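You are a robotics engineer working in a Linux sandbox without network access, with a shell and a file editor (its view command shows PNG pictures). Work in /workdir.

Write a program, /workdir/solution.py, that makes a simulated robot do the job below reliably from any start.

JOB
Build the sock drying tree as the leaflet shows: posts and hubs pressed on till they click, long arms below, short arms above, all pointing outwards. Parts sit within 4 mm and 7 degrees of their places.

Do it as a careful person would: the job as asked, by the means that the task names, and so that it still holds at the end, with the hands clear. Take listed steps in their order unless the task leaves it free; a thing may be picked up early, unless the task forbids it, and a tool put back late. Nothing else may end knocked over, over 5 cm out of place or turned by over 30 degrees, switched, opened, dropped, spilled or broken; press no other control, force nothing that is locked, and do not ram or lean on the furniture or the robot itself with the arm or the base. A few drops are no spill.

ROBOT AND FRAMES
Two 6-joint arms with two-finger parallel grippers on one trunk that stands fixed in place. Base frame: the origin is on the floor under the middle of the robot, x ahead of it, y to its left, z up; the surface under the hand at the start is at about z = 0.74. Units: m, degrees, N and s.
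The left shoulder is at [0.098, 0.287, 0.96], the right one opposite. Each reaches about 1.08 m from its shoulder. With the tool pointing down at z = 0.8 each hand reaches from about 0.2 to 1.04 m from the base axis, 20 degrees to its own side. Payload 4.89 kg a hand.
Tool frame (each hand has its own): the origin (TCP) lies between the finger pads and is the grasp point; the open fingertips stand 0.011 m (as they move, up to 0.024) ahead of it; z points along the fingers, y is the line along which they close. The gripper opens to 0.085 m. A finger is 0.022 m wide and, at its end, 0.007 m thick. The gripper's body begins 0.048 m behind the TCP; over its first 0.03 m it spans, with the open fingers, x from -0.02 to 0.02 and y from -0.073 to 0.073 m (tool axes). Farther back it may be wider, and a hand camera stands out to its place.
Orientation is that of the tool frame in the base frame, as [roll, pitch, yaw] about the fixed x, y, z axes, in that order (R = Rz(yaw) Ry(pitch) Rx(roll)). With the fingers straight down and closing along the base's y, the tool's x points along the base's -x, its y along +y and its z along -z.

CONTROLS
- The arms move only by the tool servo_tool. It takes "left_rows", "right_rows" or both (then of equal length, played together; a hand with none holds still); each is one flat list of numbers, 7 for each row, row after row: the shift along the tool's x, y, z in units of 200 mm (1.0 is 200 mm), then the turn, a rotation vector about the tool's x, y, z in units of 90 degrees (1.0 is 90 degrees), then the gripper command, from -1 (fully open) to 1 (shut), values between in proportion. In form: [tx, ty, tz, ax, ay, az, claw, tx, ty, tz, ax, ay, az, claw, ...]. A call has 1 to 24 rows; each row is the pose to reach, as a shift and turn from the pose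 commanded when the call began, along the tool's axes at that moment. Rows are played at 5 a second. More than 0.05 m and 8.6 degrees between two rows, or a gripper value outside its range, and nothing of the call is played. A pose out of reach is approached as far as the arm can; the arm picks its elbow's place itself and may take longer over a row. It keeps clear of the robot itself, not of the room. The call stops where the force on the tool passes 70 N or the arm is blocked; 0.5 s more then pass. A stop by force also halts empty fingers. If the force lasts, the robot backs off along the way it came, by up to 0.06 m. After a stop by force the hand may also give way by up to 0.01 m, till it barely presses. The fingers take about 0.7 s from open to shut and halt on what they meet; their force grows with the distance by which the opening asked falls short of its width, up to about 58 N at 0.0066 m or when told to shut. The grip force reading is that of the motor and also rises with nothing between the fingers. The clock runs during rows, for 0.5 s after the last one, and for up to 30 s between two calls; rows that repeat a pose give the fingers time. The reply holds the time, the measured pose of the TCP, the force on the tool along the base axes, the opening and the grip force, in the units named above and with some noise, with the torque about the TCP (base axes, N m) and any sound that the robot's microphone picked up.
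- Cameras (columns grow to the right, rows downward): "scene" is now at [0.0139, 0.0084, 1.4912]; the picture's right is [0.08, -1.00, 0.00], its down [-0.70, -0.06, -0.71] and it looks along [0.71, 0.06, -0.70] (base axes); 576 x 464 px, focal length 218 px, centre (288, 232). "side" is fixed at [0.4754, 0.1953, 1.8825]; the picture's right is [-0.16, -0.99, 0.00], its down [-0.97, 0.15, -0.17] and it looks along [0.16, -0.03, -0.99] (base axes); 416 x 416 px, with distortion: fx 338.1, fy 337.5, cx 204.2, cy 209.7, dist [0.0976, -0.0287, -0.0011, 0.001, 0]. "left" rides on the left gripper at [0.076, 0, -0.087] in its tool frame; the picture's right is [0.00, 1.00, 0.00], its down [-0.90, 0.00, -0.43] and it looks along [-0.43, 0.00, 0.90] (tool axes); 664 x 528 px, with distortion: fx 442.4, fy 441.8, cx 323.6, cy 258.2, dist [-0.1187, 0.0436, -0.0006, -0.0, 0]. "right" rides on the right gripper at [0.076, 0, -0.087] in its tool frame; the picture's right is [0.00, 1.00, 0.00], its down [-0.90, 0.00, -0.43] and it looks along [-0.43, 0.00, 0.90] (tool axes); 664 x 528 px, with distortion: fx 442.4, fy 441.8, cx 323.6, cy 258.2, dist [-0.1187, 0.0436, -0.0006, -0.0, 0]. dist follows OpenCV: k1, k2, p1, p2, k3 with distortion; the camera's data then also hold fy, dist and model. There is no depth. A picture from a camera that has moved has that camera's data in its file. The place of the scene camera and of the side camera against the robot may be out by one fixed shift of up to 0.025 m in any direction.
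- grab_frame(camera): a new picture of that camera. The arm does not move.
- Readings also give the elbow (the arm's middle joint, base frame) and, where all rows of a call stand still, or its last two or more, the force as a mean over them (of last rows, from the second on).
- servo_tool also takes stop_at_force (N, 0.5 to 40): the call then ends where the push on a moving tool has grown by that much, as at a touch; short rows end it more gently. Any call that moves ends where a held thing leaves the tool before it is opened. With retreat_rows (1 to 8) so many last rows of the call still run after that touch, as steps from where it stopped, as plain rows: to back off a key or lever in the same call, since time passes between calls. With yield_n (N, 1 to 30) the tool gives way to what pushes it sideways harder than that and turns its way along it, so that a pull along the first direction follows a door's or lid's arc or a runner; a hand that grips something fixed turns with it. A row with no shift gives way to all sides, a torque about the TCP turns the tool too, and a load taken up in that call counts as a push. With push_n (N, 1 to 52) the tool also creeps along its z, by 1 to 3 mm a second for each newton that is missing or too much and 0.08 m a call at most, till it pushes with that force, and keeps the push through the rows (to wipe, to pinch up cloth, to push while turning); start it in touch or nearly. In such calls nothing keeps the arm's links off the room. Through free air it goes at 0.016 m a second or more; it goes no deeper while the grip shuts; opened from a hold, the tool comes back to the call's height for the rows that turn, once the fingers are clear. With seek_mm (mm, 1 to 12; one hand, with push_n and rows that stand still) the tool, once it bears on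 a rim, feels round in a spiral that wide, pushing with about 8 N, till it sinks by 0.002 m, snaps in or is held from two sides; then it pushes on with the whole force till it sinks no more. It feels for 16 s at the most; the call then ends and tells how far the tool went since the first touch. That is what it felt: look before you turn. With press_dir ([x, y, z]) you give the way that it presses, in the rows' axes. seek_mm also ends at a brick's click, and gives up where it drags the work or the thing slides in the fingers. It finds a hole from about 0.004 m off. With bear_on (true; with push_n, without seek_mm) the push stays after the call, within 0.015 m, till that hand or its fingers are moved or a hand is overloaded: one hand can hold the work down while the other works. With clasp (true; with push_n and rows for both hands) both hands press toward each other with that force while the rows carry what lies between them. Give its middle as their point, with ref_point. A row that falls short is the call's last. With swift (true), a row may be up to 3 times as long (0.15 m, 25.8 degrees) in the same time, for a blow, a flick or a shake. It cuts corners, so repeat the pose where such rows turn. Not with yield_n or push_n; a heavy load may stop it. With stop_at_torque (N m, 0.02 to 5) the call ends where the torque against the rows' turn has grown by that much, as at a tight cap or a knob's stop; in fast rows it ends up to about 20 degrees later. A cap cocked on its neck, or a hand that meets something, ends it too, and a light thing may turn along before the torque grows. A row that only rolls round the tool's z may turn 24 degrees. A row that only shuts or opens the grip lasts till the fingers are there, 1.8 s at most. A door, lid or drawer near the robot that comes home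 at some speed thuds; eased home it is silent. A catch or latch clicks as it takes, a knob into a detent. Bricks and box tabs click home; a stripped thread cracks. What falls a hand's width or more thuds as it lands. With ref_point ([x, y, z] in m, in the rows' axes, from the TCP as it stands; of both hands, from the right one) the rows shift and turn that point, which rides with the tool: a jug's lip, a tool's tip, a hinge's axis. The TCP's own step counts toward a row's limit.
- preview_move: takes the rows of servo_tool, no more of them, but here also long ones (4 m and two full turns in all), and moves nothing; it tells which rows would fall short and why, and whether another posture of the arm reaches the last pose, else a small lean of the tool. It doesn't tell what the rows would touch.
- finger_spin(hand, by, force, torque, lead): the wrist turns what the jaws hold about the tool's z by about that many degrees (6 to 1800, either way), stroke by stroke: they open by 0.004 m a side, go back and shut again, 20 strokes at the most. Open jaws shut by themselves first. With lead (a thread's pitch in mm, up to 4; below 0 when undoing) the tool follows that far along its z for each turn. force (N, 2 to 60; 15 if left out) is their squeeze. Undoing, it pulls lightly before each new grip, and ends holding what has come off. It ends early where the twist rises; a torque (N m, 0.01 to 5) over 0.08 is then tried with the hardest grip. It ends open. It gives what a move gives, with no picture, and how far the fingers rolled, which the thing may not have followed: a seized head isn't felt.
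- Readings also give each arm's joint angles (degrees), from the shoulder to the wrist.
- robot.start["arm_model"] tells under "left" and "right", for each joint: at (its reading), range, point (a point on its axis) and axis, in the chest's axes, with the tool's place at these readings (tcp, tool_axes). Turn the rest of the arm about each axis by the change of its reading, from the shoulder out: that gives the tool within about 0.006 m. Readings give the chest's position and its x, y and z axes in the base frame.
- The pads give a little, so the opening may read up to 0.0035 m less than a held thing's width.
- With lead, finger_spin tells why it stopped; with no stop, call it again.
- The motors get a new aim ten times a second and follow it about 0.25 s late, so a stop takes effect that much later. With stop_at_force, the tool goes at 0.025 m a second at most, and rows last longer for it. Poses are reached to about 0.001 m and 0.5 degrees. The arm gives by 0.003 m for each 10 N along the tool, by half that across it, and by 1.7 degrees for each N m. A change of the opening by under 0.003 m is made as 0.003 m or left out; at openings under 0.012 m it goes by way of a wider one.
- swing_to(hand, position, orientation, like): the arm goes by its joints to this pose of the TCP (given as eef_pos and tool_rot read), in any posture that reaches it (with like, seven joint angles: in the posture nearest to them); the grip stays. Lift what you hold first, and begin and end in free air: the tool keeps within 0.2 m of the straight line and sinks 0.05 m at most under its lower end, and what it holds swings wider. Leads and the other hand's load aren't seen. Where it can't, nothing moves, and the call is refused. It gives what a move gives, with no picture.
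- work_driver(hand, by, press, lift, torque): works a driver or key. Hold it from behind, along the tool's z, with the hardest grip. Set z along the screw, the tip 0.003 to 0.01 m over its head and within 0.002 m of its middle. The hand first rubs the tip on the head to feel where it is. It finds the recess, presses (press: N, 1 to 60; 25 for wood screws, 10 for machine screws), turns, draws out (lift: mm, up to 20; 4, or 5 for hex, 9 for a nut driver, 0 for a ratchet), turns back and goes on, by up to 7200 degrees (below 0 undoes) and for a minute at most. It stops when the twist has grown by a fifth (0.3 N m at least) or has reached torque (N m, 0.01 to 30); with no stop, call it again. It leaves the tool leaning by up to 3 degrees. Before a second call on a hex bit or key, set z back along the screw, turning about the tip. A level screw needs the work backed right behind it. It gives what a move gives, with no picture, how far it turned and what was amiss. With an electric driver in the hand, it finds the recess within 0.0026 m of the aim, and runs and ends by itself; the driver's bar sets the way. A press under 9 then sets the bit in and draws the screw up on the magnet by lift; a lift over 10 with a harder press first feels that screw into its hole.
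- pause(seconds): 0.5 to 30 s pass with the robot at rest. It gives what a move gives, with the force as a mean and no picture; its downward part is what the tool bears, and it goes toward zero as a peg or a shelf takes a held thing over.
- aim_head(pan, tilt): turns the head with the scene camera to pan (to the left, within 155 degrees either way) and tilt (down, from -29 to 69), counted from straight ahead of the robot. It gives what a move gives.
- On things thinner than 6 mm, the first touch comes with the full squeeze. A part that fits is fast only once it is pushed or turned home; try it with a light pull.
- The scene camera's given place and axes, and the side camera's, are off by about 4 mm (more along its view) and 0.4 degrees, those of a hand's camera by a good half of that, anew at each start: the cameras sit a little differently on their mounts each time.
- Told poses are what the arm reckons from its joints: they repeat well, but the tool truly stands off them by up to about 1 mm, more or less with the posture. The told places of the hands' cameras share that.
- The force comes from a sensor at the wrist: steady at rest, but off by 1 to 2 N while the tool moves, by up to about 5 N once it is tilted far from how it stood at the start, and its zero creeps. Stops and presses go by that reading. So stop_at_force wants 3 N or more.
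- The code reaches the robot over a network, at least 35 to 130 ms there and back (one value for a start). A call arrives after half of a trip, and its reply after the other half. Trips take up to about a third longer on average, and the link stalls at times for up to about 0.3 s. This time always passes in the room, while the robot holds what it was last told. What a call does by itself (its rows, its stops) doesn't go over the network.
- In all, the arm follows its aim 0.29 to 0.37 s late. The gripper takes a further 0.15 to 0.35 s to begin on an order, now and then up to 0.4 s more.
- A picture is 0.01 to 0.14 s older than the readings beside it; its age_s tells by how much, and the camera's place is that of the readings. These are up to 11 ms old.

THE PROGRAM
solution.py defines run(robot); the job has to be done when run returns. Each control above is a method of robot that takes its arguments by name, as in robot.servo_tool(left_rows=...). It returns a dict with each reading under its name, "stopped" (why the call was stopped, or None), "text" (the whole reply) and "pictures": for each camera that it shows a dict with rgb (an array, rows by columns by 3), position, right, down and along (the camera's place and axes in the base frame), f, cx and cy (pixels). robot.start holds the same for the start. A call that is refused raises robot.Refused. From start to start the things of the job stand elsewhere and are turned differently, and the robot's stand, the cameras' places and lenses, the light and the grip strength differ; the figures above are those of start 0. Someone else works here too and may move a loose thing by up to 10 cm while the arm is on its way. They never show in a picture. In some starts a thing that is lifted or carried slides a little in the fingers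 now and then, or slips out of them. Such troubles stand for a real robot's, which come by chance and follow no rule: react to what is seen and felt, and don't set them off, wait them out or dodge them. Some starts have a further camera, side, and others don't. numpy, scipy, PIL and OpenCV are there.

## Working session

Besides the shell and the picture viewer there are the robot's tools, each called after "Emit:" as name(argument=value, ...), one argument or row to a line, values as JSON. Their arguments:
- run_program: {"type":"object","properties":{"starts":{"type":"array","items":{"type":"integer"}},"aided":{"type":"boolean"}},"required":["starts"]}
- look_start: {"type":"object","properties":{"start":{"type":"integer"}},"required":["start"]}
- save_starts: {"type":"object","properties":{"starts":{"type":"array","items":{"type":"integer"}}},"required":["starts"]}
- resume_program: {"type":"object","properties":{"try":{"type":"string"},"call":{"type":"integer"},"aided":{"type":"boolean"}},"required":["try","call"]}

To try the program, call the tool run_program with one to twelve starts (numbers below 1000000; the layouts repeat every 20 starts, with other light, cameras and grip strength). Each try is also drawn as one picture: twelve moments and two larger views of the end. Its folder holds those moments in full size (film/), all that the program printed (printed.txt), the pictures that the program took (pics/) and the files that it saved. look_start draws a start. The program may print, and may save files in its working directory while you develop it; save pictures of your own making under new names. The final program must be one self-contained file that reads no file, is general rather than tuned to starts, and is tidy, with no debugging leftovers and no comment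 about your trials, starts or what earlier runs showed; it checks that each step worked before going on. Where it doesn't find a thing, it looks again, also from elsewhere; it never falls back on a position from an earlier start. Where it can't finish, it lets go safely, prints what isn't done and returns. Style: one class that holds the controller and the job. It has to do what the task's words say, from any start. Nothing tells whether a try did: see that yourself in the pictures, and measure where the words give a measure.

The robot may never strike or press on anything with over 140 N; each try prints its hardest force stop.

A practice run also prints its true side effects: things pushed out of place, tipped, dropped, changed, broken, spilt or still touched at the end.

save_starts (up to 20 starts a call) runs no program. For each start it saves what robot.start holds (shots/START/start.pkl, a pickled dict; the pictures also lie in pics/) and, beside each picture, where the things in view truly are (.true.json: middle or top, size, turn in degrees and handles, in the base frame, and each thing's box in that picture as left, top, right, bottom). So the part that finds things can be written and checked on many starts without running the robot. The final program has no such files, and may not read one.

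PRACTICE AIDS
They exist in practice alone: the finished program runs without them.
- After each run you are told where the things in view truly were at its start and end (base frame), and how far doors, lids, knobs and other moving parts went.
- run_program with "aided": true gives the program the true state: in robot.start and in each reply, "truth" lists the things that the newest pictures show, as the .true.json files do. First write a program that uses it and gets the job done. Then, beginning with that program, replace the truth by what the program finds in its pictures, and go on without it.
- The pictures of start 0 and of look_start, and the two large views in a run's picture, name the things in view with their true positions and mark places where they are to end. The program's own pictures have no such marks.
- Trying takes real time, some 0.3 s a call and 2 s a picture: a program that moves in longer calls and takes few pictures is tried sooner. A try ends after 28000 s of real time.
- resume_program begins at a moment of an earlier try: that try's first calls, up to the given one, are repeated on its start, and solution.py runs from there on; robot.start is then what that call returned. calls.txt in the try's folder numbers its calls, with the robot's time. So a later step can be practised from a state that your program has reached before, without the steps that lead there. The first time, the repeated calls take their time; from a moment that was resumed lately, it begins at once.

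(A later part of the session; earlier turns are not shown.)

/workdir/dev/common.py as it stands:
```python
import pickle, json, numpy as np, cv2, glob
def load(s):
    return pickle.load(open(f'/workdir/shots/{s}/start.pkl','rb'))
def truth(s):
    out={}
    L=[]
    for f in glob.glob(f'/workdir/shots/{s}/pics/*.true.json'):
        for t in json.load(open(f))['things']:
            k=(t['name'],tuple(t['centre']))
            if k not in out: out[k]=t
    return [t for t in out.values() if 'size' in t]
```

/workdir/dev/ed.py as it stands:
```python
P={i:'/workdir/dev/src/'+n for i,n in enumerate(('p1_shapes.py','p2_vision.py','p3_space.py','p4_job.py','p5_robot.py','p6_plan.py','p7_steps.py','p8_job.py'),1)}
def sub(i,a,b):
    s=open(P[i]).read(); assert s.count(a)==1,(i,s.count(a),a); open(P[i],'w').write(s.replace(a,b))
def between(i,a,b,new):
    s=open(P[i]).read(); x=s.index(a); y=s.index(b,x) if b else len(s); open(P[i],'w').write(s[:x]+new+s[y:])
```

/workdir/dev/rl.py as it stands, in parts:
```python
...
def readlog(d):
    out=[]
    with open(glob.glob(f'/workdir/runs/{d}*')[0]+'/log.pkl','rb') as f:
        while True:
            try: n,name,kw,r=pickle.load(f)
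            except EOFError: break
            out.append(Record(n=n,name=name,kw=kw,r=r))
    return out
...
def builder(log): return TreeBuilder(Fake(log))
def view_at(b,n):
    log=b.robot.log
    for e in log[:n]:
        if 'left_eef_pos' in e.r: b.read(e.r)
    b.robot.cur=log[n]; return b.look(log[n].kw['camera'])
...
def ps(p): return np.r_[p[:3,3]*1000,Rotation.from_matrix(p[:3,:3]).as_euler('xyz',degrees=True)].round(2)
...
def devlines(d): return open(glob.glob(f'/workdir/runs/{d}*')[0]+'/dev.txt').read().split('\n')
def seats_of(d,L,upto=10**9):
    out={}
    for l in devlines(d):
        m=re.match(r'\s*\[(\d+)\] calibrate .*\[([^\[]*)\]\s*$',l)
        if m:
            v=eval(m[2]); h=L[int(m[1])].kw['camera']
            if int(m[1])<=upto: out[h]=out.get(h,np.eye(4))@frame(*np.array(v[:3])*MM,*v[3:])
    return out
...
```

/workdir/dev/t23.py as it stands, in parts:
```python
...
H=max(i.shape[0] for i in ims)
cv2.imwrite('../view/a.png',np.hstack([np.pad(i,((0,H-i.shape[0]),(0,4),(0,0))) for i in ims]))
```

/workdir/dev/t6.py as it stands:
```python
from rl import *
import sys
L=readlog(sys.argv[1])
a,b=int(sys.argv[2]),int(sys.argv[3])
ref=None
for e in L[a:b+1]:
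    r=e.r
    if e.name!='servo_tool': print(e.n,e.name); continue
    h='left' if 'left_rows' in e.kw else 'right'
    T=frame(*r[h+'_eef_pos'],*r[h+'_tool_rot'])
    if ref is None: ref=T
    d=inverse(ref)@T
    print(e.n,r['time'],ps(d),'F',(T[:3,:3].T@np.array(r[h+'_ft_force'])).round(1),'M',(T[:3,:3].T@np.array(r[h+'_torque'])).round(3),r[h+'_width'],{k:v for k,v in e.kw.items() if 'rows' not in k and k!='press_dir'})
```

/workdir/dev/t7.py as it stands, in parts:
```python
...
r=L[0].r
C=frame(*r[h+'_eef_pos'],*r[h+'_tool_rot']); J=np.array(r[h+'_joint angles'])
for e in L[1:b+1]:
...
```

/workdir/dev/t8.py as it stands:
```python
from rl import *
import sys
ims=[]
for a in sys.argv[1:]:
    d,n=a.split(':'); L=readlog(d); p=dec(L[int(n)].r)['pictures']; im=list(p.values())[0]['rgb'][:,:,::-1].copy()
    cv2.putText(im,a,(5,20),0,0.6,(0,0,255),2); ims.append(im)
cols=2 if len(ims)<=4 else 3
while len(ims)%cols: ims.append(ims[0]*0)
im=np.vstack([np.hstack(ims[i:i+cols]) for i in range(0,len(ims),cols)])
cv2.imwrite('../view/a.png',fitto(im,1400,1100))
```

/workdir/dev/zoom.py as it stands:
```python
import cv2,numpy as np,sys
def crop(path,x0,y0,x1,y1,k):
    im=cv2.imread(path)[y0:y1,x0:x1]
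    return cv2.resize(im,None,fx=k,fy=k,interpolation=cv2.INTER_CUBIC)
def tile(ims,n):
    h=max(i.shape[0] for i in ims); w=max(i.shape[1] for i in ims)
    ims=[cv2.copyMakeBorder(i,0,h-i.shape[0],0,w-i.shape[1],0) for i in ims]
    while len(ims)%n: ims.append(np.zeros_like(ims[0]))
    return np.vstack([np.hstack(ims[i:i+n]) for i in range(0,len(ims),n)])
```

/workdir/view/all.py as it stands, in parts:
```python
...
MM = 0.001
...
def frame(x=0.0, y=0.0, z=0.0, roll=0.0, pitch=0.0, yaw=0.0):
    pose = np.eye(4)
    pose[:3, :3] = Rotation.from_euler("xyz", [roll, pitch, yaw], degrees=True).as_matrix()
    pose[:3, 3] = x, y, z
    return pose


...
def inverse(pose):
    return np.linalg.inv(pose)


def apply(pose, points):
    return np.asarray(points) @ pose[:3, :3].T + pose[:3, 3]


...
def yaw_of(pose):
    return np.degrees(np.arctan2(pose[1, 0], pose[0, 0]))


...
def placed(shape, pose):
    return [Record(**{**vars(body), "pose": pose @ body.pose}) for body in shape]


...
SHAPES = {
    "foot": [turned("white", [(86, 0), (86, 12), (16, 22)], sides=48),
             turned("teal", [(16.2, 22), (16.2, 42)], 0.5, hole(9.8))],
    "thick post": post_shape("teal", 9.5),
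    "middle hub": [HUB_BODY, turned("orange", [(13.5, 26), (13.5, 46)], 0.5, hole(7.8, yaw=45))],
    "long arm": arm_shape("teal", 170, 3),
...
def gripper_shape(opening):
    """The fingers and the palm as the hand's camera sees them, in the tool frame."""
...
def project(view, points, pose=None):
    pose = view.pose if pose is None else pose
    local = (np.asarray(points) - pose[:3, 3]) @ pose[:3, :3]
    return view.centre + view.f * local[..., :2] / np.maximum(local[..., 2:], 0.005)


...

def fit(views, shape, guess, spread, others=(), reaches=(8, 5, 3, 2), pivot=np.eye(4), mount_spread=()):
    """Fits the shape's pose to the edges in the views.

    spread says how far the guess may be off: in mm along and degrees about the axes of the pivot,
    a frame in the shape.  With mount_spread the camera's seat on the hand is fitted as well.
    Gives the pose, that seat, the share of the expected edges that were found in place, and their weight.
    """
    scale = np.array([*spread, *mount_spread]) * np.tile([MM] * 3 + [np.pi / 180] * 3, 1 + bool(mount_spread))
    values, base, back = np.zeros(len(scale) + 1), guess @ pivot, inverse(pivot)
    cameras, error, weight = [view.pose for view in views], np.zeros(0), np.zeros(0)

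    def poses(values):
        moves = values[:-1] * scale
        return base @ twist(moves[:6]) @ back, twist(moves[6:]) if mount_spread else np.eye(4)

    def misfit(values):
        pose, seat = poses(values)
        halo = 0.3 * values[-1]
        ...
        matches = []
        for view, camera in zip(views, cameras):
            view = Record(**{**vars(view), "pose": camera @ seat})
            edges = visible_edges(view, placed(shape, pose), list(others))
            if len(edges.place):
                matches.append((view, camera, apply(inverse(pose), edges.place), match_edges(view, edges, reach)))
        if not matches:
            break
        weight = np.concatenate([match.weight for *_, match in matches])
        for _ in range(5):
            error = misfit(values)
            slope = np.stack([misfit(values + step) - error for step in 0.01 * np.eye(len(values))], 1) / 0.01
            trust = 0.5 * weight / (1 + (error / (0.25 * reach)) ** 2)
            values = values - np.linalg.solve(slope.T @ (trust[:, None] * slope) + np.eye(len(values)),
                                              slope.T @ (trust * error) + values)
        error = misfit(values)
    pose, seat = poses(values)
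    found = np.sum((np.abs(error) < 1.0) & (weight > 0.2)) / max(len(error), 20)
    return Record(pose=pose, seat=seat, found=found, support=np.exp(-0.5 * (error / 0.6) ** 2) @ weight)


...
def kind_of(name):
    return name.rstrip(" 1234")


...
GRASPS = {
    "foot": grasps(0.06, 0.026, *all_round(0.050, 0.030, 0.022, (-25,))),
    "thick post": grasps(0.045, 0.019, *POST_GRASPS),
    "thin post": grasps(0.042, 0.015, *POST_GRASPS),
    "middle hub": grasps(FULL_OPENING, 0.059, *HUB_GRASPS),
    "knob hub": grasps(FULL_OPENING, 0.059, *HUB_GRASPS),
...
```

```bash
cd /workdir/dev; python t8.py 014_start7:132 014_start7:138 014_start7:144 014_start7:163; python t6.py 014_start7 125 145; python - <<'E'
from rl import *
L=readlog('014_start7')
for e in L[145:195]:
    r=e.r
    if e.name=='servo_tool':
        h='left' if 'left_rows' in e.kw else 'right'
        print(e.n,h,len(e.kw[h+'_rows'])//7,r[h+'_eef_pos'],r[h+'_tool_rot'],r[h+'_joint angles'],r[h+'_ft_force'],r['text'][:100].replace('\n',' '))
E
```

```text
125 314.1 [ 0.  0.  0.  0.  0. -0.] F [ 0.3 -0.3  0.5] M [-0.049 -0.051 -0.01 ] 0.0337 {}
126 316.1 [ 0.21 -0.15 29.6  -0.1   0.4   0.  ] F [-0.1 -0.   0.6] M [-0.03  -0.001 -0.02 ] 0.0337 {'stop_at_force': 7}
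127 317.9 [ 0.11 -0.15 29.7  -0.1   0.4   0.  ] F [-0.1 -0.1  0.3] M [-0.04   0.019 -0.03 ] 0.0115 {}
128 319.5 [  0.2   -0.04 -30.6   -0.1    0.5    0.  ] F [ 0.  -0.6  1.7] M [-0.11  -0.003  0.009] 0.0115 {}
129 321.3 [   0.05    0.68 -153.1     0.      0.2     0.  ] F [-0.   0.3  1.6] M [ 0.031 -0.019  0.01 ] 0.0118 {}
130 325.9 [ -16.67  210.18 -151.68    0.18   -0.13   98.8 ] F [-0.8  0.3  1.2] M [ 0.024  0.108 -0.01 ] 0.0118 {}
131 331.2 [ -32.99  420.23 -118.35   -0.15   -0.16 -162.8 ] F [-1.2  1.  -2.8] M [-0.003  0.063  0.02 ] 0.0115 {}
132 grab_frame
133 335.0 [ -32.89  420.33 -118.25   -0.15   -0.16 -162.8 ] F [-1.5  0.7 -3.1] M [-0.043  0.033  0.02 ] 0.0115 {}
134 336.6 [ -33.91  420.06 -153.75   -0.15    0.04 -162.9 ] F [ 0.2  0.4 10. ] M [ 0.011 -0.034  0.   ] 0.0096 {}
135 337.8 [ -32.82  420.1  -157.05   -0.15    0.24 -162.9 ] F [ 0.2  0.4 11.9] M [0.054 0.12  0.01 ] 0.0096 {}
136 341.6 [ -45.36  695.22  -32.53   -1.21   -0.06 -133.2 ] F [ 1.2  0.7 -2.4] M [-0.255 -0.069 -0.101] 0.007 {}
137 342.8 [ -44.63  694.64  -29.63   -0.01   -0.06 -133.1 ] F [-0.  -1.  -2.8] M [-0.29  -0.091  0.01 ] 0.0067 {}
138 grab_frame
139 346.3 [ -44.13  695.14  -24.43    0.09    0.04 -133.1 ] F [-0.3 -1.  -2.8] M [-0.276 -0.02   0.02 ] 0.0067 {}
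140 349.3 [ -43.82  693.76   25.76    0.19    0.04 -133.3 ] F [ 0.9 -0.7 -4.1] M [-0.226 -0.113 -0.04 ] 0.0056 {'stop_at_force': 7}
141 353.6 [ -44.67  693.91   41.27    0.49    0.24 -133.2 ] F [-0.6 -0.3 -1.1] M [-0.064  0.036  0.009] 0.0052 {'stop_at_force': 4}
142 355.1 [ -44.67  693.91   41.27    0.49    0.24 -133.2 ] F [ 0.2 -0.1  0.2] M [-0.    -0.014  0.   ] 0.034 {}
143 356.7 [ -44.1   693.8     1.36    0.49    0.24 -133.2 ] F [-0.  -0.3  0.3] M [-0.035 -0.021  0.01 ] 0.034 {}
144 grab_frame
145 358.6 [ -43.64  693.98  -38.44    0.49    0.24 -133.2 ] F [0.3 0.1 0.7] M [ 0.056 -0.042  0.011] 0.034 {}
145 left 4 [0.6648, -0.1638, 0.8441] [-179.3, -0.3, 134.9] [34.6, 56.5, 0.0, 49.5, 105.6, 89.4, -10.5] [-0.1, 0.3, -0.7] time: 358.6 left_eef_pos: [0.6648, -0.1638, 0.8441] left_tool_rot: [-179.3, -0.3, 134.9] left_ft_for
146 left 13 [0.5426, 0.1678, 0.9839] [-179.9, -0.1, 157.5] [13.3, 9.1, 0.0, 103.9, 112.9, 90.0, -9.2] [0.2, 0.2, -0.5] time: 362.0 left_eef_pos: [0.5426, 0.1678, 0.9839] left_tool_rot: [-179.9, -0.1, 157.5] left_ft_forc
147 left 15 [0.42, 0.4987, 1.1229] [179.5, 0.0, 179.9] [-33.4, -20.6, 0.0, 109.6, 89.3, 90.4, -33.5] [0.1, 0.1, -0.8] time: 365.8 left_eef_pos: [0.42, 0.4987, 1.1229] left_tool_rot: [179.5, 0.0, 179.9] left_ft_force: [
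148 left 2 [0.4201, 0.5, 1.1201] [180.0, 0.0, 179.9] [-33.8, -20.5, 0.0, 109.9, 89.5, 90.0, -33.9] [0.4, 0.1, -1.1] time: 367.0 left_eef_pos: [0.4201, 0.5, 1.1201] left_tool_rot: [180.0, 0.0, 179.9] left_ft_force: [0
149 right 18 [0.6455, -0.1431, 0.9151] [180.0, 0.0, 145.8] [13.4, 26.2, 0.0, 91.9, 118.1, 90.0, 47.6] [0.1, -0.3, -0.2] time: 371.4 left_eef_pos: [0.4201, 0.5, 1.1201] left_tool_rot: [180.0, 0.0, 179.9] left_ft_force: [0
151 right 8 [0.6328, -0.1256, 1.0007] [180.0, 0.1, 115.4] [15.2, 21.3, 0.0, 85.5, 106.8, 90.1, 79.8] [0.1, 0.2, -0.5] time: 374.0 left_eef_pos: [0.4201, 0.5, 1.1201] left_tool_rot: [180.0, 0.0, 179.9] left_ft_force: [0
153 right 17 [0.4202, -0.5006, 1.1188] [-179.9, 0.1, 179.9] [-33.9, -20.4, 0.0, 110.1, 89.7, 90.0, -33.8] [0.2, 0.5, 0.0] time: 379.8 left_eef_pos: [0.4201, 0.5, 1.1201] left_tool_rot: [180.0, 0.0, 179.9] left_ft_force: [0
154 left 13 [0.5207, 0.3795, 0.8503] [-179.9, -0.1, 176.5] [-11.9, 10.1, 0.0, 126.7, 136.7, 89.9, -15.4] [-0.4, -0.1, -0.8] time: 383.2 left_eef_pos: [0.5207, 0.3795, 0.8503] left_tool_rot: [-179.9, -0.1, 176.5] left_ft_forc
156 left 4 [0.5207, 0.3817, 0.8155] [-179.9, -0.1, 176.0] [-12.1, 14.7, 0.0, 128.5, 143.0, 89.9, -16.1] [0.2, 0.0, -0.1] time: 385.1 left_eef_pos: [0.5207, 0.3817, 0.8155] left_tool_rot: [-179.9, -0.1, 176.0] left_ft_forc
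158 left 3 [0.5207, 0.3814, 0.8054] [-179.9, -0.1, 176.0] [-12.1, 16.1, 0.0, 128.9, 144.8, 89.9, -16.1] [-0.2, 0.2, -0.1] time: 386.8 left_eef_pos: [0.5207, 0.3814, 0.8054] left_tool_rot: [-179.9, -0.1, 176.0] left_ft_forc
159 left 7 [0.5209, 0.3813, 0.7754] [-179.9, -0.1, 176.0] [-12.1, 20.5, 0.0, 129.8, 150.1, 89.9, -16.1] [0.2, 0.6, -0.4] time: 389.0 left_eef_pos: [0.5209, 0.3813, 0.7754] left_tool_rot: [-179.9, -0.1, 176.0] left_ft_forc
160 left 2 [0.5211, 0.3815, 0.7747] [-179.9, -0.1, 176.0] [-12.1, 20.6, 0.0, 129.8, 150.2, 89.9, -16.1] [0.3, 0.5, -0.2] time: 390.8 left_eef_pos: [0.5211, 0.3815, 0.7747] left_tool_rot: [-179.9, -0.1, 176.0] left_ft_forc
161 left 4 [0.5207, 0.3815, 0.835] [-179.9, -0.1, 176.0] [-12.1, 12.0, 0.0, 127.5, 139.4, 89.9, -16.1] [0.4, 0.3, -1.6] time: 392.4 left_eef_pos: [0.5207, 0.3815, 0.835] left_tool_rot: [-179.9, -0.1, 176.0] left_ft_force
162 left 19 [0.6668, 0.1105, 0.9229] [-179.8, 0.1, 164.4] [15.6, 29.8, 0.0, 84.9, 114.8, 89.8, 0.0] [-0.2, 0.4, -0.8] time: 397.0 left_eef_pos: [0.6668, 0.1105, 0.9229] left_tool_rot: [-179.8, 0.1, 164.4] left_ft_force
164 left 2 [0.6668, 0.1106, 0.9229] [-179.8, 0.1, 164.4] [15.6, 29.8, 0.0, 84.9, 114.7, 89.8, 0.0] [0.0, 0.4, -0.9] time: 399.1 left_eef_pos: [0.6668, 0.1106, 0.9229] left_tool_rot: [-179.8, 0.1, 164.4] left_ft_force
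165 left 4 [0.6672, 0.1106, 0.9637] [-179.8, 0.1, 164.5] [15.6, 27.8, 0.0, 81.7, 109.5, 89.8, 0.0] [0.0, 0.4, -1.5] time: 400.6 left_eef_pos: [0.6672, 0.1106, 0.9637] left_tool_rot: [-179.8, 0.1, 164.5] left_ft_force
166 left 19 [0.4201, 0.5001, 1.1209] [179.8, 0.0, 179.9] [-33.7, -20.4, 0.0, 109.8, 89.4, 90.2, -33.8] [0.2, -0.1, -1.3] time: 405.2 left_eef_pos: [0.4201, 0.5001, 1.1209] left_tool_rot: [179.8, 0.0, 179.9] left_ft_force:
167 right 12 [0.5199, -0.1884, 1.0169] [179.9, -0.3, 172.3] [11.5, 3.5, 0.0, 105.1, 108.4, 89.8, 19.2] [-0.3, -0.1, -0.3] time: 408.4 left_eef_pos: [0.4201, 0.5002, 1.1209] left_tool_rot: [179.8, 0.0, 179.9] left_ft_force:
168 right 14 [0.6194, 0.1242, 0.9147] [179.9, 0.1, 164.7] [34.3, 43.5, 0.0, 63.1, 106.7, 90.0, 49.7] [0.0, -0.2, 0.0] time: 412.0 left_eef_pos: [0.4201, 0.5001, 1.1209] left_tool_rot: [179.8, 0.0, 179.9] left_ft_force:
170 right 8 [0.6016, 0.1384, 1.0008] [179.9, -0.1, 134.5] [35.9, 40.4, 0.0, 55.5, 96.0, 89.9, 81.4] [0.3, -0.2, -0.2] time: 414.6 left_eef_pos: [0.4201, 0.5001, 1.1209] left_tool_rot: [179.8, 0.0, 179.9] left_ft_force:
172 left 22 [0.4599, -0.0113, 0.8369] [-179.8, 0.0, -90.1] [34.0, 25.5, 0.0, 107.0, 132.7, 90.1, 123.9] [0.1, 0.2, -0.8] time: 424.7 left_eef_pos: [0.4599, -0.0113, 0.8369] left_tool_rot: [-179.8, 0.0, -90.1] left_ft_forc
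174 left 2 [0.4599, -0.0112, 0.837] [-179.8, 0.0, -90.1] [34.0, 25.5, 0.0, 107.0, 132.6, 90.1, 123.9] [0.1, 0.0, -0.9] time: 426.6 left_eef_pos: [0.4599, -0.0112, 0.837] left_tool_rot: [-179.8, 0.0, -90.1] left_ft_force
175 left 4 [0.4602, -0.0114, 0.8769] [-179.8, 0.0, -90.1] [34.0, 22.0, 0.0, 105.0, 127.1, 90.1, 123.9] [0.1, 0.3, -0.9] time: 428.2 left_eef_pos: [0.4602, -0.0114, 0.8769] left_tool_rot: [-179.8, 0.0, -90.1] left_ft_forc
176 left 4 [0.4602, -0.0135, 0.8372] [-180.0, 8.8, -90.0] [37.1, 28.2, 0.0, 101.2, 124.1, 97.0, 127.4] [-0.2, 0.0, -0.6] time: 430.0 left_eef_pos: [0.4602, -0.0135, 0.8372] left_tool_rot: [-180.0, 8.8, -90.0] left_ft_forc
178 left 3 [0.4603, -0.013, 0.8328] [-180.0, 8.8, -90.0] [37.1, 28.5, 0.0, 101.5, 124.7, 97.0, 127.4] [-0.4, -0.1, -0.5] time: 432.2 left_eef_pos: [0.4603, -0.013, 0.8328] left_tool_rot: [-180.0, 8.8, -90.0] left_ft_force
179 left 11 [0.4604, -0.0131, 0.7826] [-180.0, 8.8, -90.0] [37.1, 33.3, 0.0, 103.2, 131.2, 97.0, 127.4] [0.2, -0.5, -0.5] time: 435.2 left_eef_pos: [0.4604, -0.0131, 0.7826] left_tool_rot: [-180.0, 8.8, -90.0] left_ft_forc
180 left 18 [0.4602, -0.0133, 0.7758] [-179.9, 9.7, -90.0] [37.4, 34.2, 0.0, 102.9, 131.2, 97.7, 127.7] [-0.7, -0.5, 0.4] time: 437.9 left_eef_pos: [0.4602, -0.0133, 0.7758] left_tool_rot: [-179.9, 9.7, -90.0] left_ft_forc
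181 left 2 [0.4602, -0.0131, 0.7759] [-179.9, 9.2, -90.0] [37.2, 34.0, 0.0, 103.2, 131.7, 97.4, 127.6] [-0.1, -0.5, -0.5] time: 439.7 left_eef_pos: [0.4602, -0.0131, 0.7759] left_tool_rot: [-179.9, 9.2, -90.0] left_ft_forc
182 left 4 [0.4601, -0.0194, 0.8155] [-179.9, 9.2, -90.0] [37.7, 30.7, 0.0, 101.1, 126.2, 97.3, 128.0] [-0.1, 0.2, -1.1] time: 441.3 left_eef_pos: [0.4601, -0.0194, 0.8155] left_tool_rot: [-179.9, 9.2, -90.0] left_ft_forc
184 right 12 [0.5842, 0.0759, 1.0124] [179.7, -0.1, 139.0] [32.6, 31.5, 0.0, 68.6, 100.3, 89.8, 73.7] [0.2, 0.3, -0.2] time: 443.1 left_eef_pos: [0.4602, -0.0194, 0.8155] left_tool_rot: [-179.9, 9.2, -90.0] left_ft_forc
185 right 23 [0.5841, 0.0749, 1.0124] [179.8, -0.1, 138.9] [32.6, 31.4, 0.0, 68.6, 100.2, 89.8, 73.6] [0.2, -0.1, 0.0] time: 444.1 left_eef_pos: [0.4602, -0.0194, 0.8155] left_tool_rot: [-179.9, 9.2, -90.0] left_ft_forc
186 right 23 [0.5841, 0.0749, 1.0124] [179.8, -0.1, 138.9] [32.6, 31.4, 0.0, 68.6, 100.2, 89.8, 73.6] [0.1, 0.1, 0.0] time: 445.2 left_eef_pos: [0.4602, -0.0194, 0.8155] left_tool_rot: [-179.9, 9.2, -90.0] left_ft_forc
187 right 23 [0.5841, 0.0749, 1.0124] [179.8, -0.1, 138.9] [32.6, 31.4, 0.0, 68.6, 100.2, 89.8, 73.6] [-0.2, 0.3, -0.3] time: 446.2 left_eef_pos: [0.4602, -0.0194, 0.8155] left_tool_rot: [-179.9, 9.2, -90.0] left_ft_forc
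188 right 23 [0.5841, 0.0749, 1.0124] [179.8, -0.1, 138.9] [32.6, 31.4, 0.0, 68.6, 100.2, 89.8, 73.6] [0.0, 0.2, 0.0] time: 447.2 left_eef_pos: [0.4602, -0.0194, 0.8155] left_tool_rot: [-179.9, 9.2, -90.0] left_ft_forc
189 right 23 [0.5841, 0.0749, 1.0124] [179.8, -0.1, 138.9] [32.6, 31.4, 0.0, 68.6, 100.2, 89.8, 73.6] [0.0, 0.1, 0.1] time: 448.4 left_eef_pos: [0.4602, -0.0194, 0.8155] left_tool_rot: [-179.9, 9.2, -90.0] left_ft_forc
190 right 23 [0.5841, 0.0749, 1.0124] [179.8, -0.1, 138.9] [32.6, 31.4, 0.0, 68.6, 100.2, 89.8, 73.6] [-0.1, 0.0, 0.1] time: 449.4 left_eef_pos: [0.4602, -0.0194, 0.8155] left_tool_rot: [-179.9, 9.2, -90.0] left_ft_forc
191 right 23 [0.5841, 0.0749, 1.0124] [179.8, -0.1, 138.9] [32.6, 31.4, 0.0, 68.6, 100.2, 89.8, 73.6] [-0.2, 0.3, 0.2] time: 450.4 left_eef_pos: [0.4602, -0.0194, 0.8155] left_tool_rot: [-179.9, 9.2, -90.0] left_ft_forc
192 right 23 [0.5841, 0.0749, 1.0124] [179.8, -0.1, 138.9] [32.6, 31.4, 0.0, 68.6, 100.2, 89.8, 73.6] [-0.1, 0.2, 0.0] time: 451.4 left_eef_pos: [0.4602, -0.0194, 0.8155] left_tool_rot: [-179.9, 9.2, -90.0] left_ft_forc
193 right 23 [0.5841, 0.0749, 1.0124] [179.8, -0.1, 138.9] [32.6, 31.4, 0.0, 68.6, 100.2, 89.8, 73.6] [0.0, 0.0, 0.2] time: 452.4 left_eef_pos: [0.4602, -0.0194, 0.8155] left_tool_rot: [-179.9, 9.2, -90.0] left_ft_forc
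```

View /workdir/view/a.png

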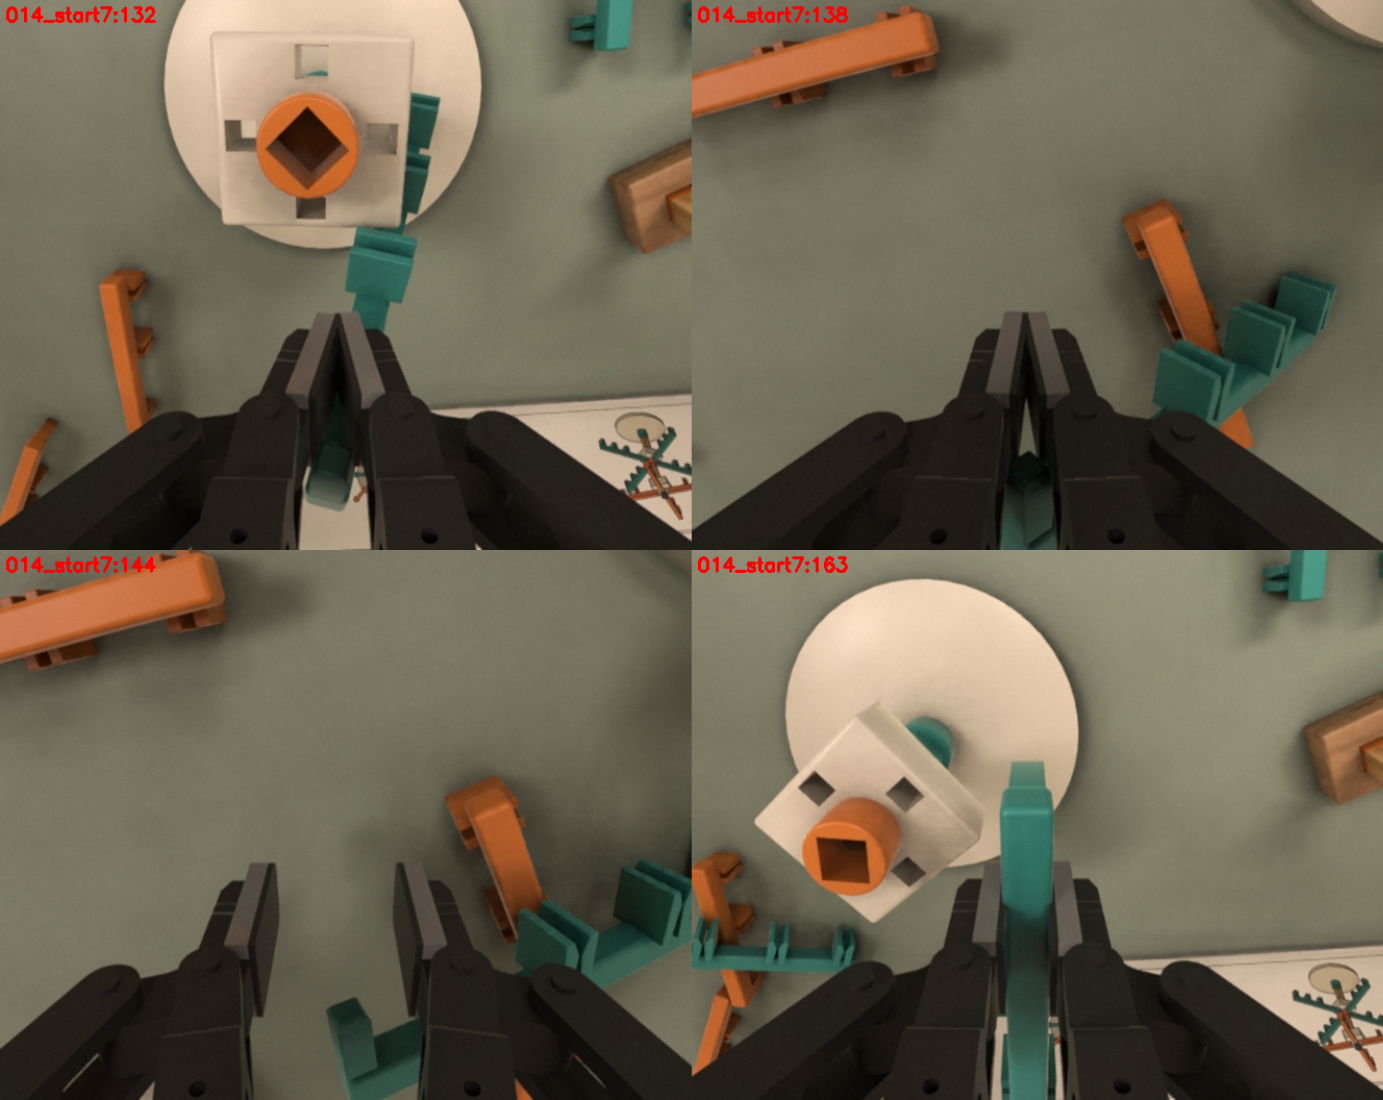

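View /workdir/runs/014_start7/film.png

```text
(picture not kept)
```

```bash
cd /workdir/dev; grep -n -A16 "^7\b\|start 7\b" layouts.txt | head -24; python - <<'E'
from ed import *
sub(2,"def fit(views, shape, guess, spread, others=(), reaches=(8, 5, 3, 2), pivot=np.eye(4), mount_spread=()):","def fit(views, shape, guess, spread, others=(), reaches=(8, 5, 3, 2), pivot=np.eye(4), mount_spread=(), flanks=1.0):")
sub(2,"""        weight = np.concatenate([match.weight for *_, match in matches])
""","""        weight = np.concatenate([match.weight for *_, match in matches])
        worth = np.concatenate([np.where(np.abs(match.across[:, 0]) > 0.7, flanks, 1) for *_, match in matches])
""")
sub(2,"trust = 0.5 * weight / (1","trust = 0.5 * weight * worth / (1")
sub(2,"cameras, error, weight = [view.pose for view in views], np.zeros(0), np.zeros(0)","cameras = [view.pose for view in views]\n    error = weight = worth = np.zeros(0)")
sub(2,"support=np.exp(-0.5 * (error / 0.6) ** 2) @ weight)","support=np.exp(-0.5 * (error / 0.6) ** 2) @ (weight * np.sqrt(worth)))")
E
cat > t24.py <<'E'
from rl import *
import rl
fl=float(sys.argv[1]); spread=eval(sys.argv[2])
for d in sys.argv[3:]:
    L=readlog(d); b=builder(L); lines=devlines(d)
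    grasp=None
    for i,l in enumerate(lines):
        m=re.match(r'\[(\d+) t=.*pick (\w+) ([a-z ]+\d?) (\d+)$',l)
        if m: grasp=int(m[4]); print(); print(d[-8:],m[1],m[2][0],m[3],grasp,end=': ')
        m=re.match(r'\s*\[(\d+)\] touch (\S+) (\S+) .* (\S+)$',l)
        if m: print(f'T{m[2]}={m[4]}',end=' ')
        m=re.match(r'\s*\[(\d+)\] load ([a-z ]+\d?) \[',l)
        if not m: continue
        n=int(m[1]); kind=kind_of(m[2].strip()); shape=SHAPES[kind]
        if kind=='foot': continue
        b.corrections=seats_of(d,L,n); v=view_at(b,n); h=L[n].kw['camera']; tool=b.tools[h]
        g0=inverse(GRASPS[kind].tools[grasp]); others=placed(gripper_shape(b.widths[h]+0.001),tool); v.usable=v.framed
        if 'arm' in kind and tool[2,3]>0.87:
            # collar or knob in front
            P=tool@g0; top=0.74+(0.104 if kind=='long arm' else 0.212); c=apply(P,[-0.0215,0,0])
            others+=placed(SHAPES['middle hub' if kind=='long arm' else 'knob hub'],frame(c[0],c[1],top,yaw=yaw_of(P)))
        out=[]
        for p,z,re_ in [(p,0,(6,4,3,2,2)) for p in (0,2,4,6,9,-3)]+[(0,z,(12,6,3,2)) for z in (0,4,8)]:
            g=frame(z=.007+z*MM)@frame(pitch=p)@frame(z=-.007)@g0
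            r=fit([v],shape,tool@g,spread,others,reaches=re_,pivot=inverse(g)@frame(z=.007),flanks=fl)
            q=ps(frame(z=-.007)@inverse(tool)@r.pose@inverse(g0)@frame(z=.007)); out.append((round(r.support,1),round(r.found,2),q[0].round(1),q[2].round(1),q[4].round(1)))
        k=int(np.argmax([o[0] for o in out]))
        print('({2} {3} {4} f{1})'.format(*out[k]), '' if k==0 or abs(out[k][4]-out[0][4])<.5 else '[first {2} {3} {4} ds{5:.1f}]'.format(*out[0],out[k][0]-out[0][0]),end=' ')
E
(python t24.py 0.03 "(1,.5,2,.3,3,.3)" 014_start1 014_start2 014_start3 014_start4 > ../view/o1.txt &  python t24.py 0.03 "(1,.5,2,.3,3,.3)" 014_start5 014_start6 014_start8 > ../view/o2.txt; wait); cat ../view/o1.txt ../view/o2.txt | grep "(" | sed 's/_start//'
```

```text
41 39 l short arm 1 0: (0.4 0.3 -0.4 f0.9)  
41 93 l thick post 0: (-1.3 2.8 1.3 f0.95) [first -0.1 1.6 0.7 ds3.7] (-1.3 2.9 1.3 f0.64) [first 0.0 1.4 0.4 ds4.3] T0=-0.9 
41 115 l middle hub 0: (0.5 -0.5 -0.2 f0.87)  (0.5 -0.6 -0.2 f0.88)  T0=1.5 
41 135 r long arm 1 0: (-0.0 0.4 -0.1 f0.18)  (0.4 -0.4 0.3 f0.25)  (-0.0 0.3 -0.1 f0.22)  T0=16.2 
42 79 l thick post 0: (-1.2 0.5 0.9 f0.97)  (-1.7 1.0 1.1 f0.66) [first -0.5 -0.3 0.3 ds4.3] T0=1.0 
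42 101 l middle hub 0: (-0.5 -0.3 -0.3 f0.86)  (-0.4 -0.4 -0.2 f0.84)  T0=1.6 
42 121 l long arm 2 0: (0.6 1.3 -1.1 f0.65)  (0.5 1.1 -0.9 f0.68)  T0=17.5 
42 142 l long arm 4 0: (0.4 0.2 -0.1 f0.64)  (0.2 0.4 -0.2 f0.64)  T0=18.7 T1.6=18.8 T-1.6=-1.2 
42 172 l long arm 3 0: (0.0 0.3 -0.6 f0.67)  (-0.1 0.5 -0.7 f0.66)  T0=19.4 T1.6=19.5 T-1.6=-0.4 
42 203 l long arm 1 0: (0.1 0.6 -1.2 f0.64)  (0.1 0.6 -1.3 f0.73)  (0.2 0.5 -1.2 f0.67)  T0=16.8 
43 39 l long arm 2 0: (-0.6 1.5 -0.9 f0.77) [first 0.0 0.4 -0.4 ds0.2] 
43 57 l long arm 4 3: (-0.5 0.4 0.1 f0.81) [first -0.3 0.0 0.6 ds2.6] 
43 73 l thick post 0: (-1.4 2.2 1.3 f0.96) [first -0.2 1.0 0.7 ds4.0] (-1.4 2.2 1.4 f0.63) [first -0.1 0.8 0.4 ds3.7] T0=1.0 
43 100 r middle hub 0: (-0.2 0.1 0.2 f0.8)  (-0.0 -0.0 0.2 f0.82)  T0=1.4 
43 121 l long arm 1 0: (-0.1 0.8 -1.1 f0.67)  (0.2 0.4 -0.8 f0.7)  (-0.3 1.0 -1.0 f0.73)  T0=16.5 
44 39 l short arm 3 0: (-0.4 3.0 -1.6 f0.68) [first 0.0 0.6 -0.2 ds1.2] 
44 94 l thick post 0: (-1.1 1.3 0.5 f0.96)  (-0.2 0.2 -0.3 f0.54)  T0=-0.2 
44 116 l middle hub 0: (-1.1 1.0 0.1 f0.79)  (-1.0 0.9 0.1 f0.78)  T0=1.3 
44 136 l long arm 4 0: (-0.9 2.6 1.0 f0.68) [first 0.0 1.0 1.6 ds3.1] (-0.9 2.6 1.0 f0.63) [first -0.1 -0.0 0.2 ds7.2] T0=0.9 
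44 157 l long arm 3 0: (-0.6 2.0 -1.3 f0.63)  (-0.7 1.4 -0.9 f0.63) [first -0.0 0.1 -0.4 ds1.3] T0=14.8 
44 176 r long arm 2 0: (0.0 3.5 -1.1 f0.74) [first -0.0 0.6 0.8 ds1.8] (-0.0 3.5 -1.1 f0.77) [first 0.0 0.7 0.7 ds1.6] T0=16.3 
44 199 l long arm 1 0: (-0.8 7.2 0.2 f0.56) [first 0.9 1.1 -0.4 ds1.8] (-0.0 4.0 -1.6 f0.75) [first 1.0 1.8 -0.9 ds2.0] (-0.1 4.2 -1.7 f0.75) [first 0.6 1.7 -0.7 ds2.5] T0=14.2 
45 40 l short arm 1 0: (-1.0 2.0 -1.3 f0.67) [first -0.2 0.4 -0.6 ds3.0] 
45 58 r short arm 3 3: (0.2 1.4 0.4 f0.24)  
45 115 l thick post 0: (-1.1 4.7 0.9 f0.97)  (-1.1 4.7 1.0 f0.65)  T0=-0.8 
45 136 l middle hub 0: (0.2 -0.1 0.2 f0.84)  (0.4 -0.2 0.3 f0.81)  T0=1.2 
45 156 l long arm 1 0: (-1.6 4.8 1.4 f0.62) [first -0.3 0.0 -0.3 ds3.2] (-1.8 5.0 1.2 f0.65) [first -0.3 0.1 -0.2 ds4.2] T0=17.7 
45 177 l long arm 4 0: (-0.2 -0.1 -0.2 f0.51)  (-0.8 1.2 -0.5 f0.62)  T0=17.0 
45 198 l long arm 2 0: (0.7 8.4 -2.8 f0.39) [first -0.2 0.2 -0.7 ds6.8] (0.5 0.9 2.1 f0.52) [first -0.0 -0.2 -0.6 ds3.4] T0=6.8 
45 217 l long arm 3 0: (1.3 8.9 -2.8 f0.35) [first 0.2 1.1 -1.0 ds1.3] (-1.1 5.8 0.2 f0.53) [first 0.4 0.9 -0.9 ds3.3] T0=19.3 
45 237 l thin post 0: (-1.0 0.8 1.2 f0.96)  (-0.9 0.6 1.0 f0.57)  T0=16.0 
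45 257 r knob hub 0: (-0.3 -0.4 0.0 f0.38)  (-0.3 -0.3 -0.0 f0.37)  T0=2.0 
45 280 r short arm 1 0: (0.5 3.7 -2.1 f0.15) [first 0.3 0.4 0.3 ds4.5] (-0.1 3.6 -1.8 f0.12) [first 0.0 0.2 0.5 ds4.1] (-0.2 3.6 -1.7 f0.12) [first 0.1 0.3 0.5 ds4.2] (-0.2 3.6 -1.7 f0.12) [first 0.1 0.3 0.5 ds3.7] (-0.2 3.6 -1.7 f0.12) [first 0.1 0.3 0.5 ds3.8] (0.1 3.6 -1.8 f0.14) [first 1.0 2.0 -1.1 ds1.6] 
45 310 r short arm 1 0: (0.5 3.8 -2.1 f0.13) [first 0.4 0.5 0.3 ds4.3] (0.2 4.3 -2.4 f0.11) [first 0.1 0.4 0.5 ds3.4] T0=1.2 
45 347 r short arm 3 0: (0.9 1.8 -1.4 f0.15) [first 0.9 0.8 -0.7 ds3.1] (0.0 3.4 -2.1 f0.15) [first 0.9 1.8 -1.4 ds2.3] (-0.1 3.5 -2.1 f0.15) [first 0.9 1.9 -1.4 ds1.9] T0=17.7 T1.6=17.8 T-1.6=17.4 
45 383 r short arm 4 0: (-1.3 2.0 -1.2 f0.18) [first -0.2 0.2 -0.5 ds3.1] (0.3 8.9 -3.0 f0.1) [first -0.1 0.1 -0.4 ds0.7] T0=18.1 T1.6=18.0 T-1.6=-1.6 
45 413 r short arm 2 20: (-0.6 1.8 -5.0 f0.57)  
45 446 r short arm 2 16: (0.1 -1.2 0.3 f0.57) [first -0.8 0.3 1.8 ds10.4] 
45 467 r short arm 2 16: (0.5 -2.0 -1.3 f0.6) [first -0.9 0.4 1.9 ds9.2] 
45 487 r short arm 2 16: (0.1 -1.3 -0.2 f0.58) [first -0.8 0.3 1.6 ds11.5] 
45 507 r short arm 2 16: (0.1 -1.5 -0.6 f0.59) [first -1.0 0.3 1.6 ds11.4] 
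45 523 r short arm 2 12: (2.3 2.5 -1.1 f0.51) [first 0.1 -0.0 0.1 ds92.7] (2.2 2.6 -1.1 f0.5) [first 0.3 0.2 -0.6 ds90.9] 
45 542 r short arm 2 0: (-0.3 -0.2 -0.4 f0.13)  (-0.1 0.2 -0.9 f0.11)  T0=0.1 
46 40 l long arm 4 3: (-0.3 0.1 -0.0 f0.42)  
46 57 l short arm 1 0: (-0.7 -0.5 -0.2 f0.37)  
46 115 l thick post 0: (-1.0 1.0 1.0 f0.86)  (-1.3 2.9 1.0 f0.53) [first 0.2 1.4 -0.1 ds0.3] T0=-0.6 
46 136 r middle hub 0: (0.7 -0.2 -0.0 f0.88)  (0.7 -0.2 0.0 f0.86)  T0=1.4 
46 158 l long arm 2 0: (-0.5 2.5 -1.0 f0.79) [first 0.4 1.0 -0.4 ds0.5] (-0.5 2.5 -1.0 f0.78) [first 0.4 1.0 -0.4 ds0.1] T0=19.3 
46 178 l long arm 3 0: (-0.2 0.5 -0.3 f0.7)  (0.0 0.1 -0.1 f0.68)  T0=-0.3 
46 198 r long arm 4 0: (-1.2 6.8 -0.2 f0.64) [first 0.6 1.5 -1.1 ds3.3] (-0.9 6.2 0.1 f0.63) [first 0.7 1.3 -1.0 ds3.6] T0=1.3 
46 220 l long arm 1 0: (-0.2 0.3 4.4 f0.62) [first -0.3 -0.3 1.8 ds10.5] (0.2 0.5 4.0 f0.61) [first -0.3 -0.4 1.8 ds8.4] T0=17.0 
46 245 l thin post 0: (0.0 0.6 0.5 f0.8)  (0.2 0.3 -0.4 f0.5)  T0=1.4 
46 266 r knob hub 0: (0.6 0.1 -0.1 f0.82)  (0.6 0.1 -0.1 f0.82)  T0=1.6 
46 288 r short arm 3 0: (-1.0 2.4 -1.6 f0.75) [first 0.0 0.5 -0.7 ds4.6] (-0.5 2.8 -0.0 f0.63) [first 0.4 -0.0 -0.6 ds1.2] T0=-0.9 
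46 309 l short arm 1 0: (0.2 0.7 4.6 f0.66) [first 0.2 0.8 1.1 ds10.0] (0.0 -0.0 5.1 f0.71) [first -0.1 0.1 1.8 ds9.3] T0=1.9 
46 332 r short arm 2 0: (0.4 0.9 -0.9 f0.74)  (0.7 0.5 -0.7 f0.68)  T0=-1.7 
46 353 r short arm 4 0: (-0.3 2.5 5.2 f0.22) [first 0.5 0.2 4.6 ds0.3] (-0.2 3.1 3.8 f0.21) [first 0.6 0.6 3.2 ds0.7] 
46 374 r short arm 4 0: (-1.0 2.3 -1.1 f0.83) [first -0.1 0.7 -0.5 ds4.0] (-0.8 1.6 -0.7 f0.82)  T0=16.4 
48 79 l thick post 0: (-0.6 2.1 1.2 f0.96)  (-1.3 2.8 1.6 f0.63) [first -0.1 1.4 1.0 ds2.9] T0=-0.6 
48 101 r middle hub 1: (0.2 -0.1 -0.0 f0.92)  (0.2 -0.1 0.0 f0.91)  T0=1.5 
48 122 l long arm 1 0: (-0.7 2.2 -1.2 f0.57) [first -0.0 0.1 -0.3 ds3.5] (-1.2 5.5 0.3 f0.49) [first 0.4 0.8 -0.8 ds3.2] T0=0.7 
48 144 l long arm 2 0: (-0.8 2.3 2.8 f0.65) [first -0.2 -0.3 1.6 ds11.6] (-0.8 2.2 2.9 f0.62) [first -0.2 0.1 2.2 ds10.2] T0=18.1 T1.6=18.2 T-1.6=-1.6 
48 174 l long arm 4 0: (-1.2 5.9 0.5 f0.54) [first 0.3 0.3 -0.2 ds4.4] (-1.1 5.8 0.5 f0.51) [first 0.5 0.6 -0.5 ds3.7] (-0.6 2.8 -1.4 f0.55) [first 0.4 0.9 -0.7 ds0.6] T0=-0.4 
48 196 l long arm 3 0: (-0.2 2.9 1.9 f0.66) [first 0.3 1.0 1.2 ds9.0] (-0.3 3.0 1.9 f0.68) [first 0.2 0.3 0.2 ds9.3] T0=16.2 
```

```bash
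cd /workdir/dev; cat > t25.py <<'E'
from rl import *
ims=[]
for a in sys.argv[1:]:
    d,n=a.split(':'); d='014_start'+d if len(d)<3 else d; n=int(n); L=readlog(d); b=builder(L); b.corrections=seats_of(d,L,n)
    v=view_at(b,n); h=L[n].kw['camera']; tool=b.tools[h]; v.usable=v.framed
    g0=inverse(GRASPS['long arm'].tools[0]); P=tool@g0
    k=3; im=cv2.resize(np.clip(v.rgb[:,:,::-1]*1.3,0,255).astype(np.uint8),None,fx=k,fy=k,interpolation=cv2.INTER_CUBIC)
    c=project(v,apply(P,[[0,0,.03]]))[0]
    for name,pt in dict(tip=(-3.5,0),ch=(-4.5,2),sh=(-4.5,21),top=(-4.5,34),c1=(62,0),c2=(62,21),c3=(66,21),c4=(70,21),c5=(74,21),b1=(66,0),b2=(70,0),b3=(74,0)).items():
        u=project(v,apply(P,[[pt[0]*MM,0,pt[1]*MM]]))[0]; y=int(round((u[1]+.5)*k-.5)); x=int((c[0]-42)*k)
        cv2.line(im,(x,y),(x+22,y),(0,0,255),1); cv2.putText(im,name,(x,y-2),0,0.35,(0,0,255)); x2=int((c[0]+42)*k); cv2.line(im,(x2-22,y),(x2,y),(0,0,255),1)
    x0,x1=int((c[0]-42)*k),int((c[0]+42)*k)
    t=int(project(v,apply(P,[[-.0035,0,0]]))[0][1]*k); u=int(project(v,apply(P,[[.062,0,0]]))[0][1]*k)
    col=np.vstack([im[t-45:t+215,x0:x1],np.zeros((4,x1-x0,3),np.uint8),np.pad(im,((0,300),(0,0),(0,0)))[u-60:u+240,x0:x1]]); cv2.putText(col,a,(60,14),0,0.5,(255,0,0),1); ims.append(cv2.resize(col,(252,564)))
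while len(ims)%6: ims.append(ims[0]*0)
cv2.imwrite('../view/a.png',np.vstack([np.hstack(ims[i:i+6]) for i in range(0,len(ims),6)]))
E
python t25.py 1:150 2:131 2:184 3:133 4:148 4:188 4:211 8:135 8:155 8:185 8:208 2:153
```

```text
(no output)
```

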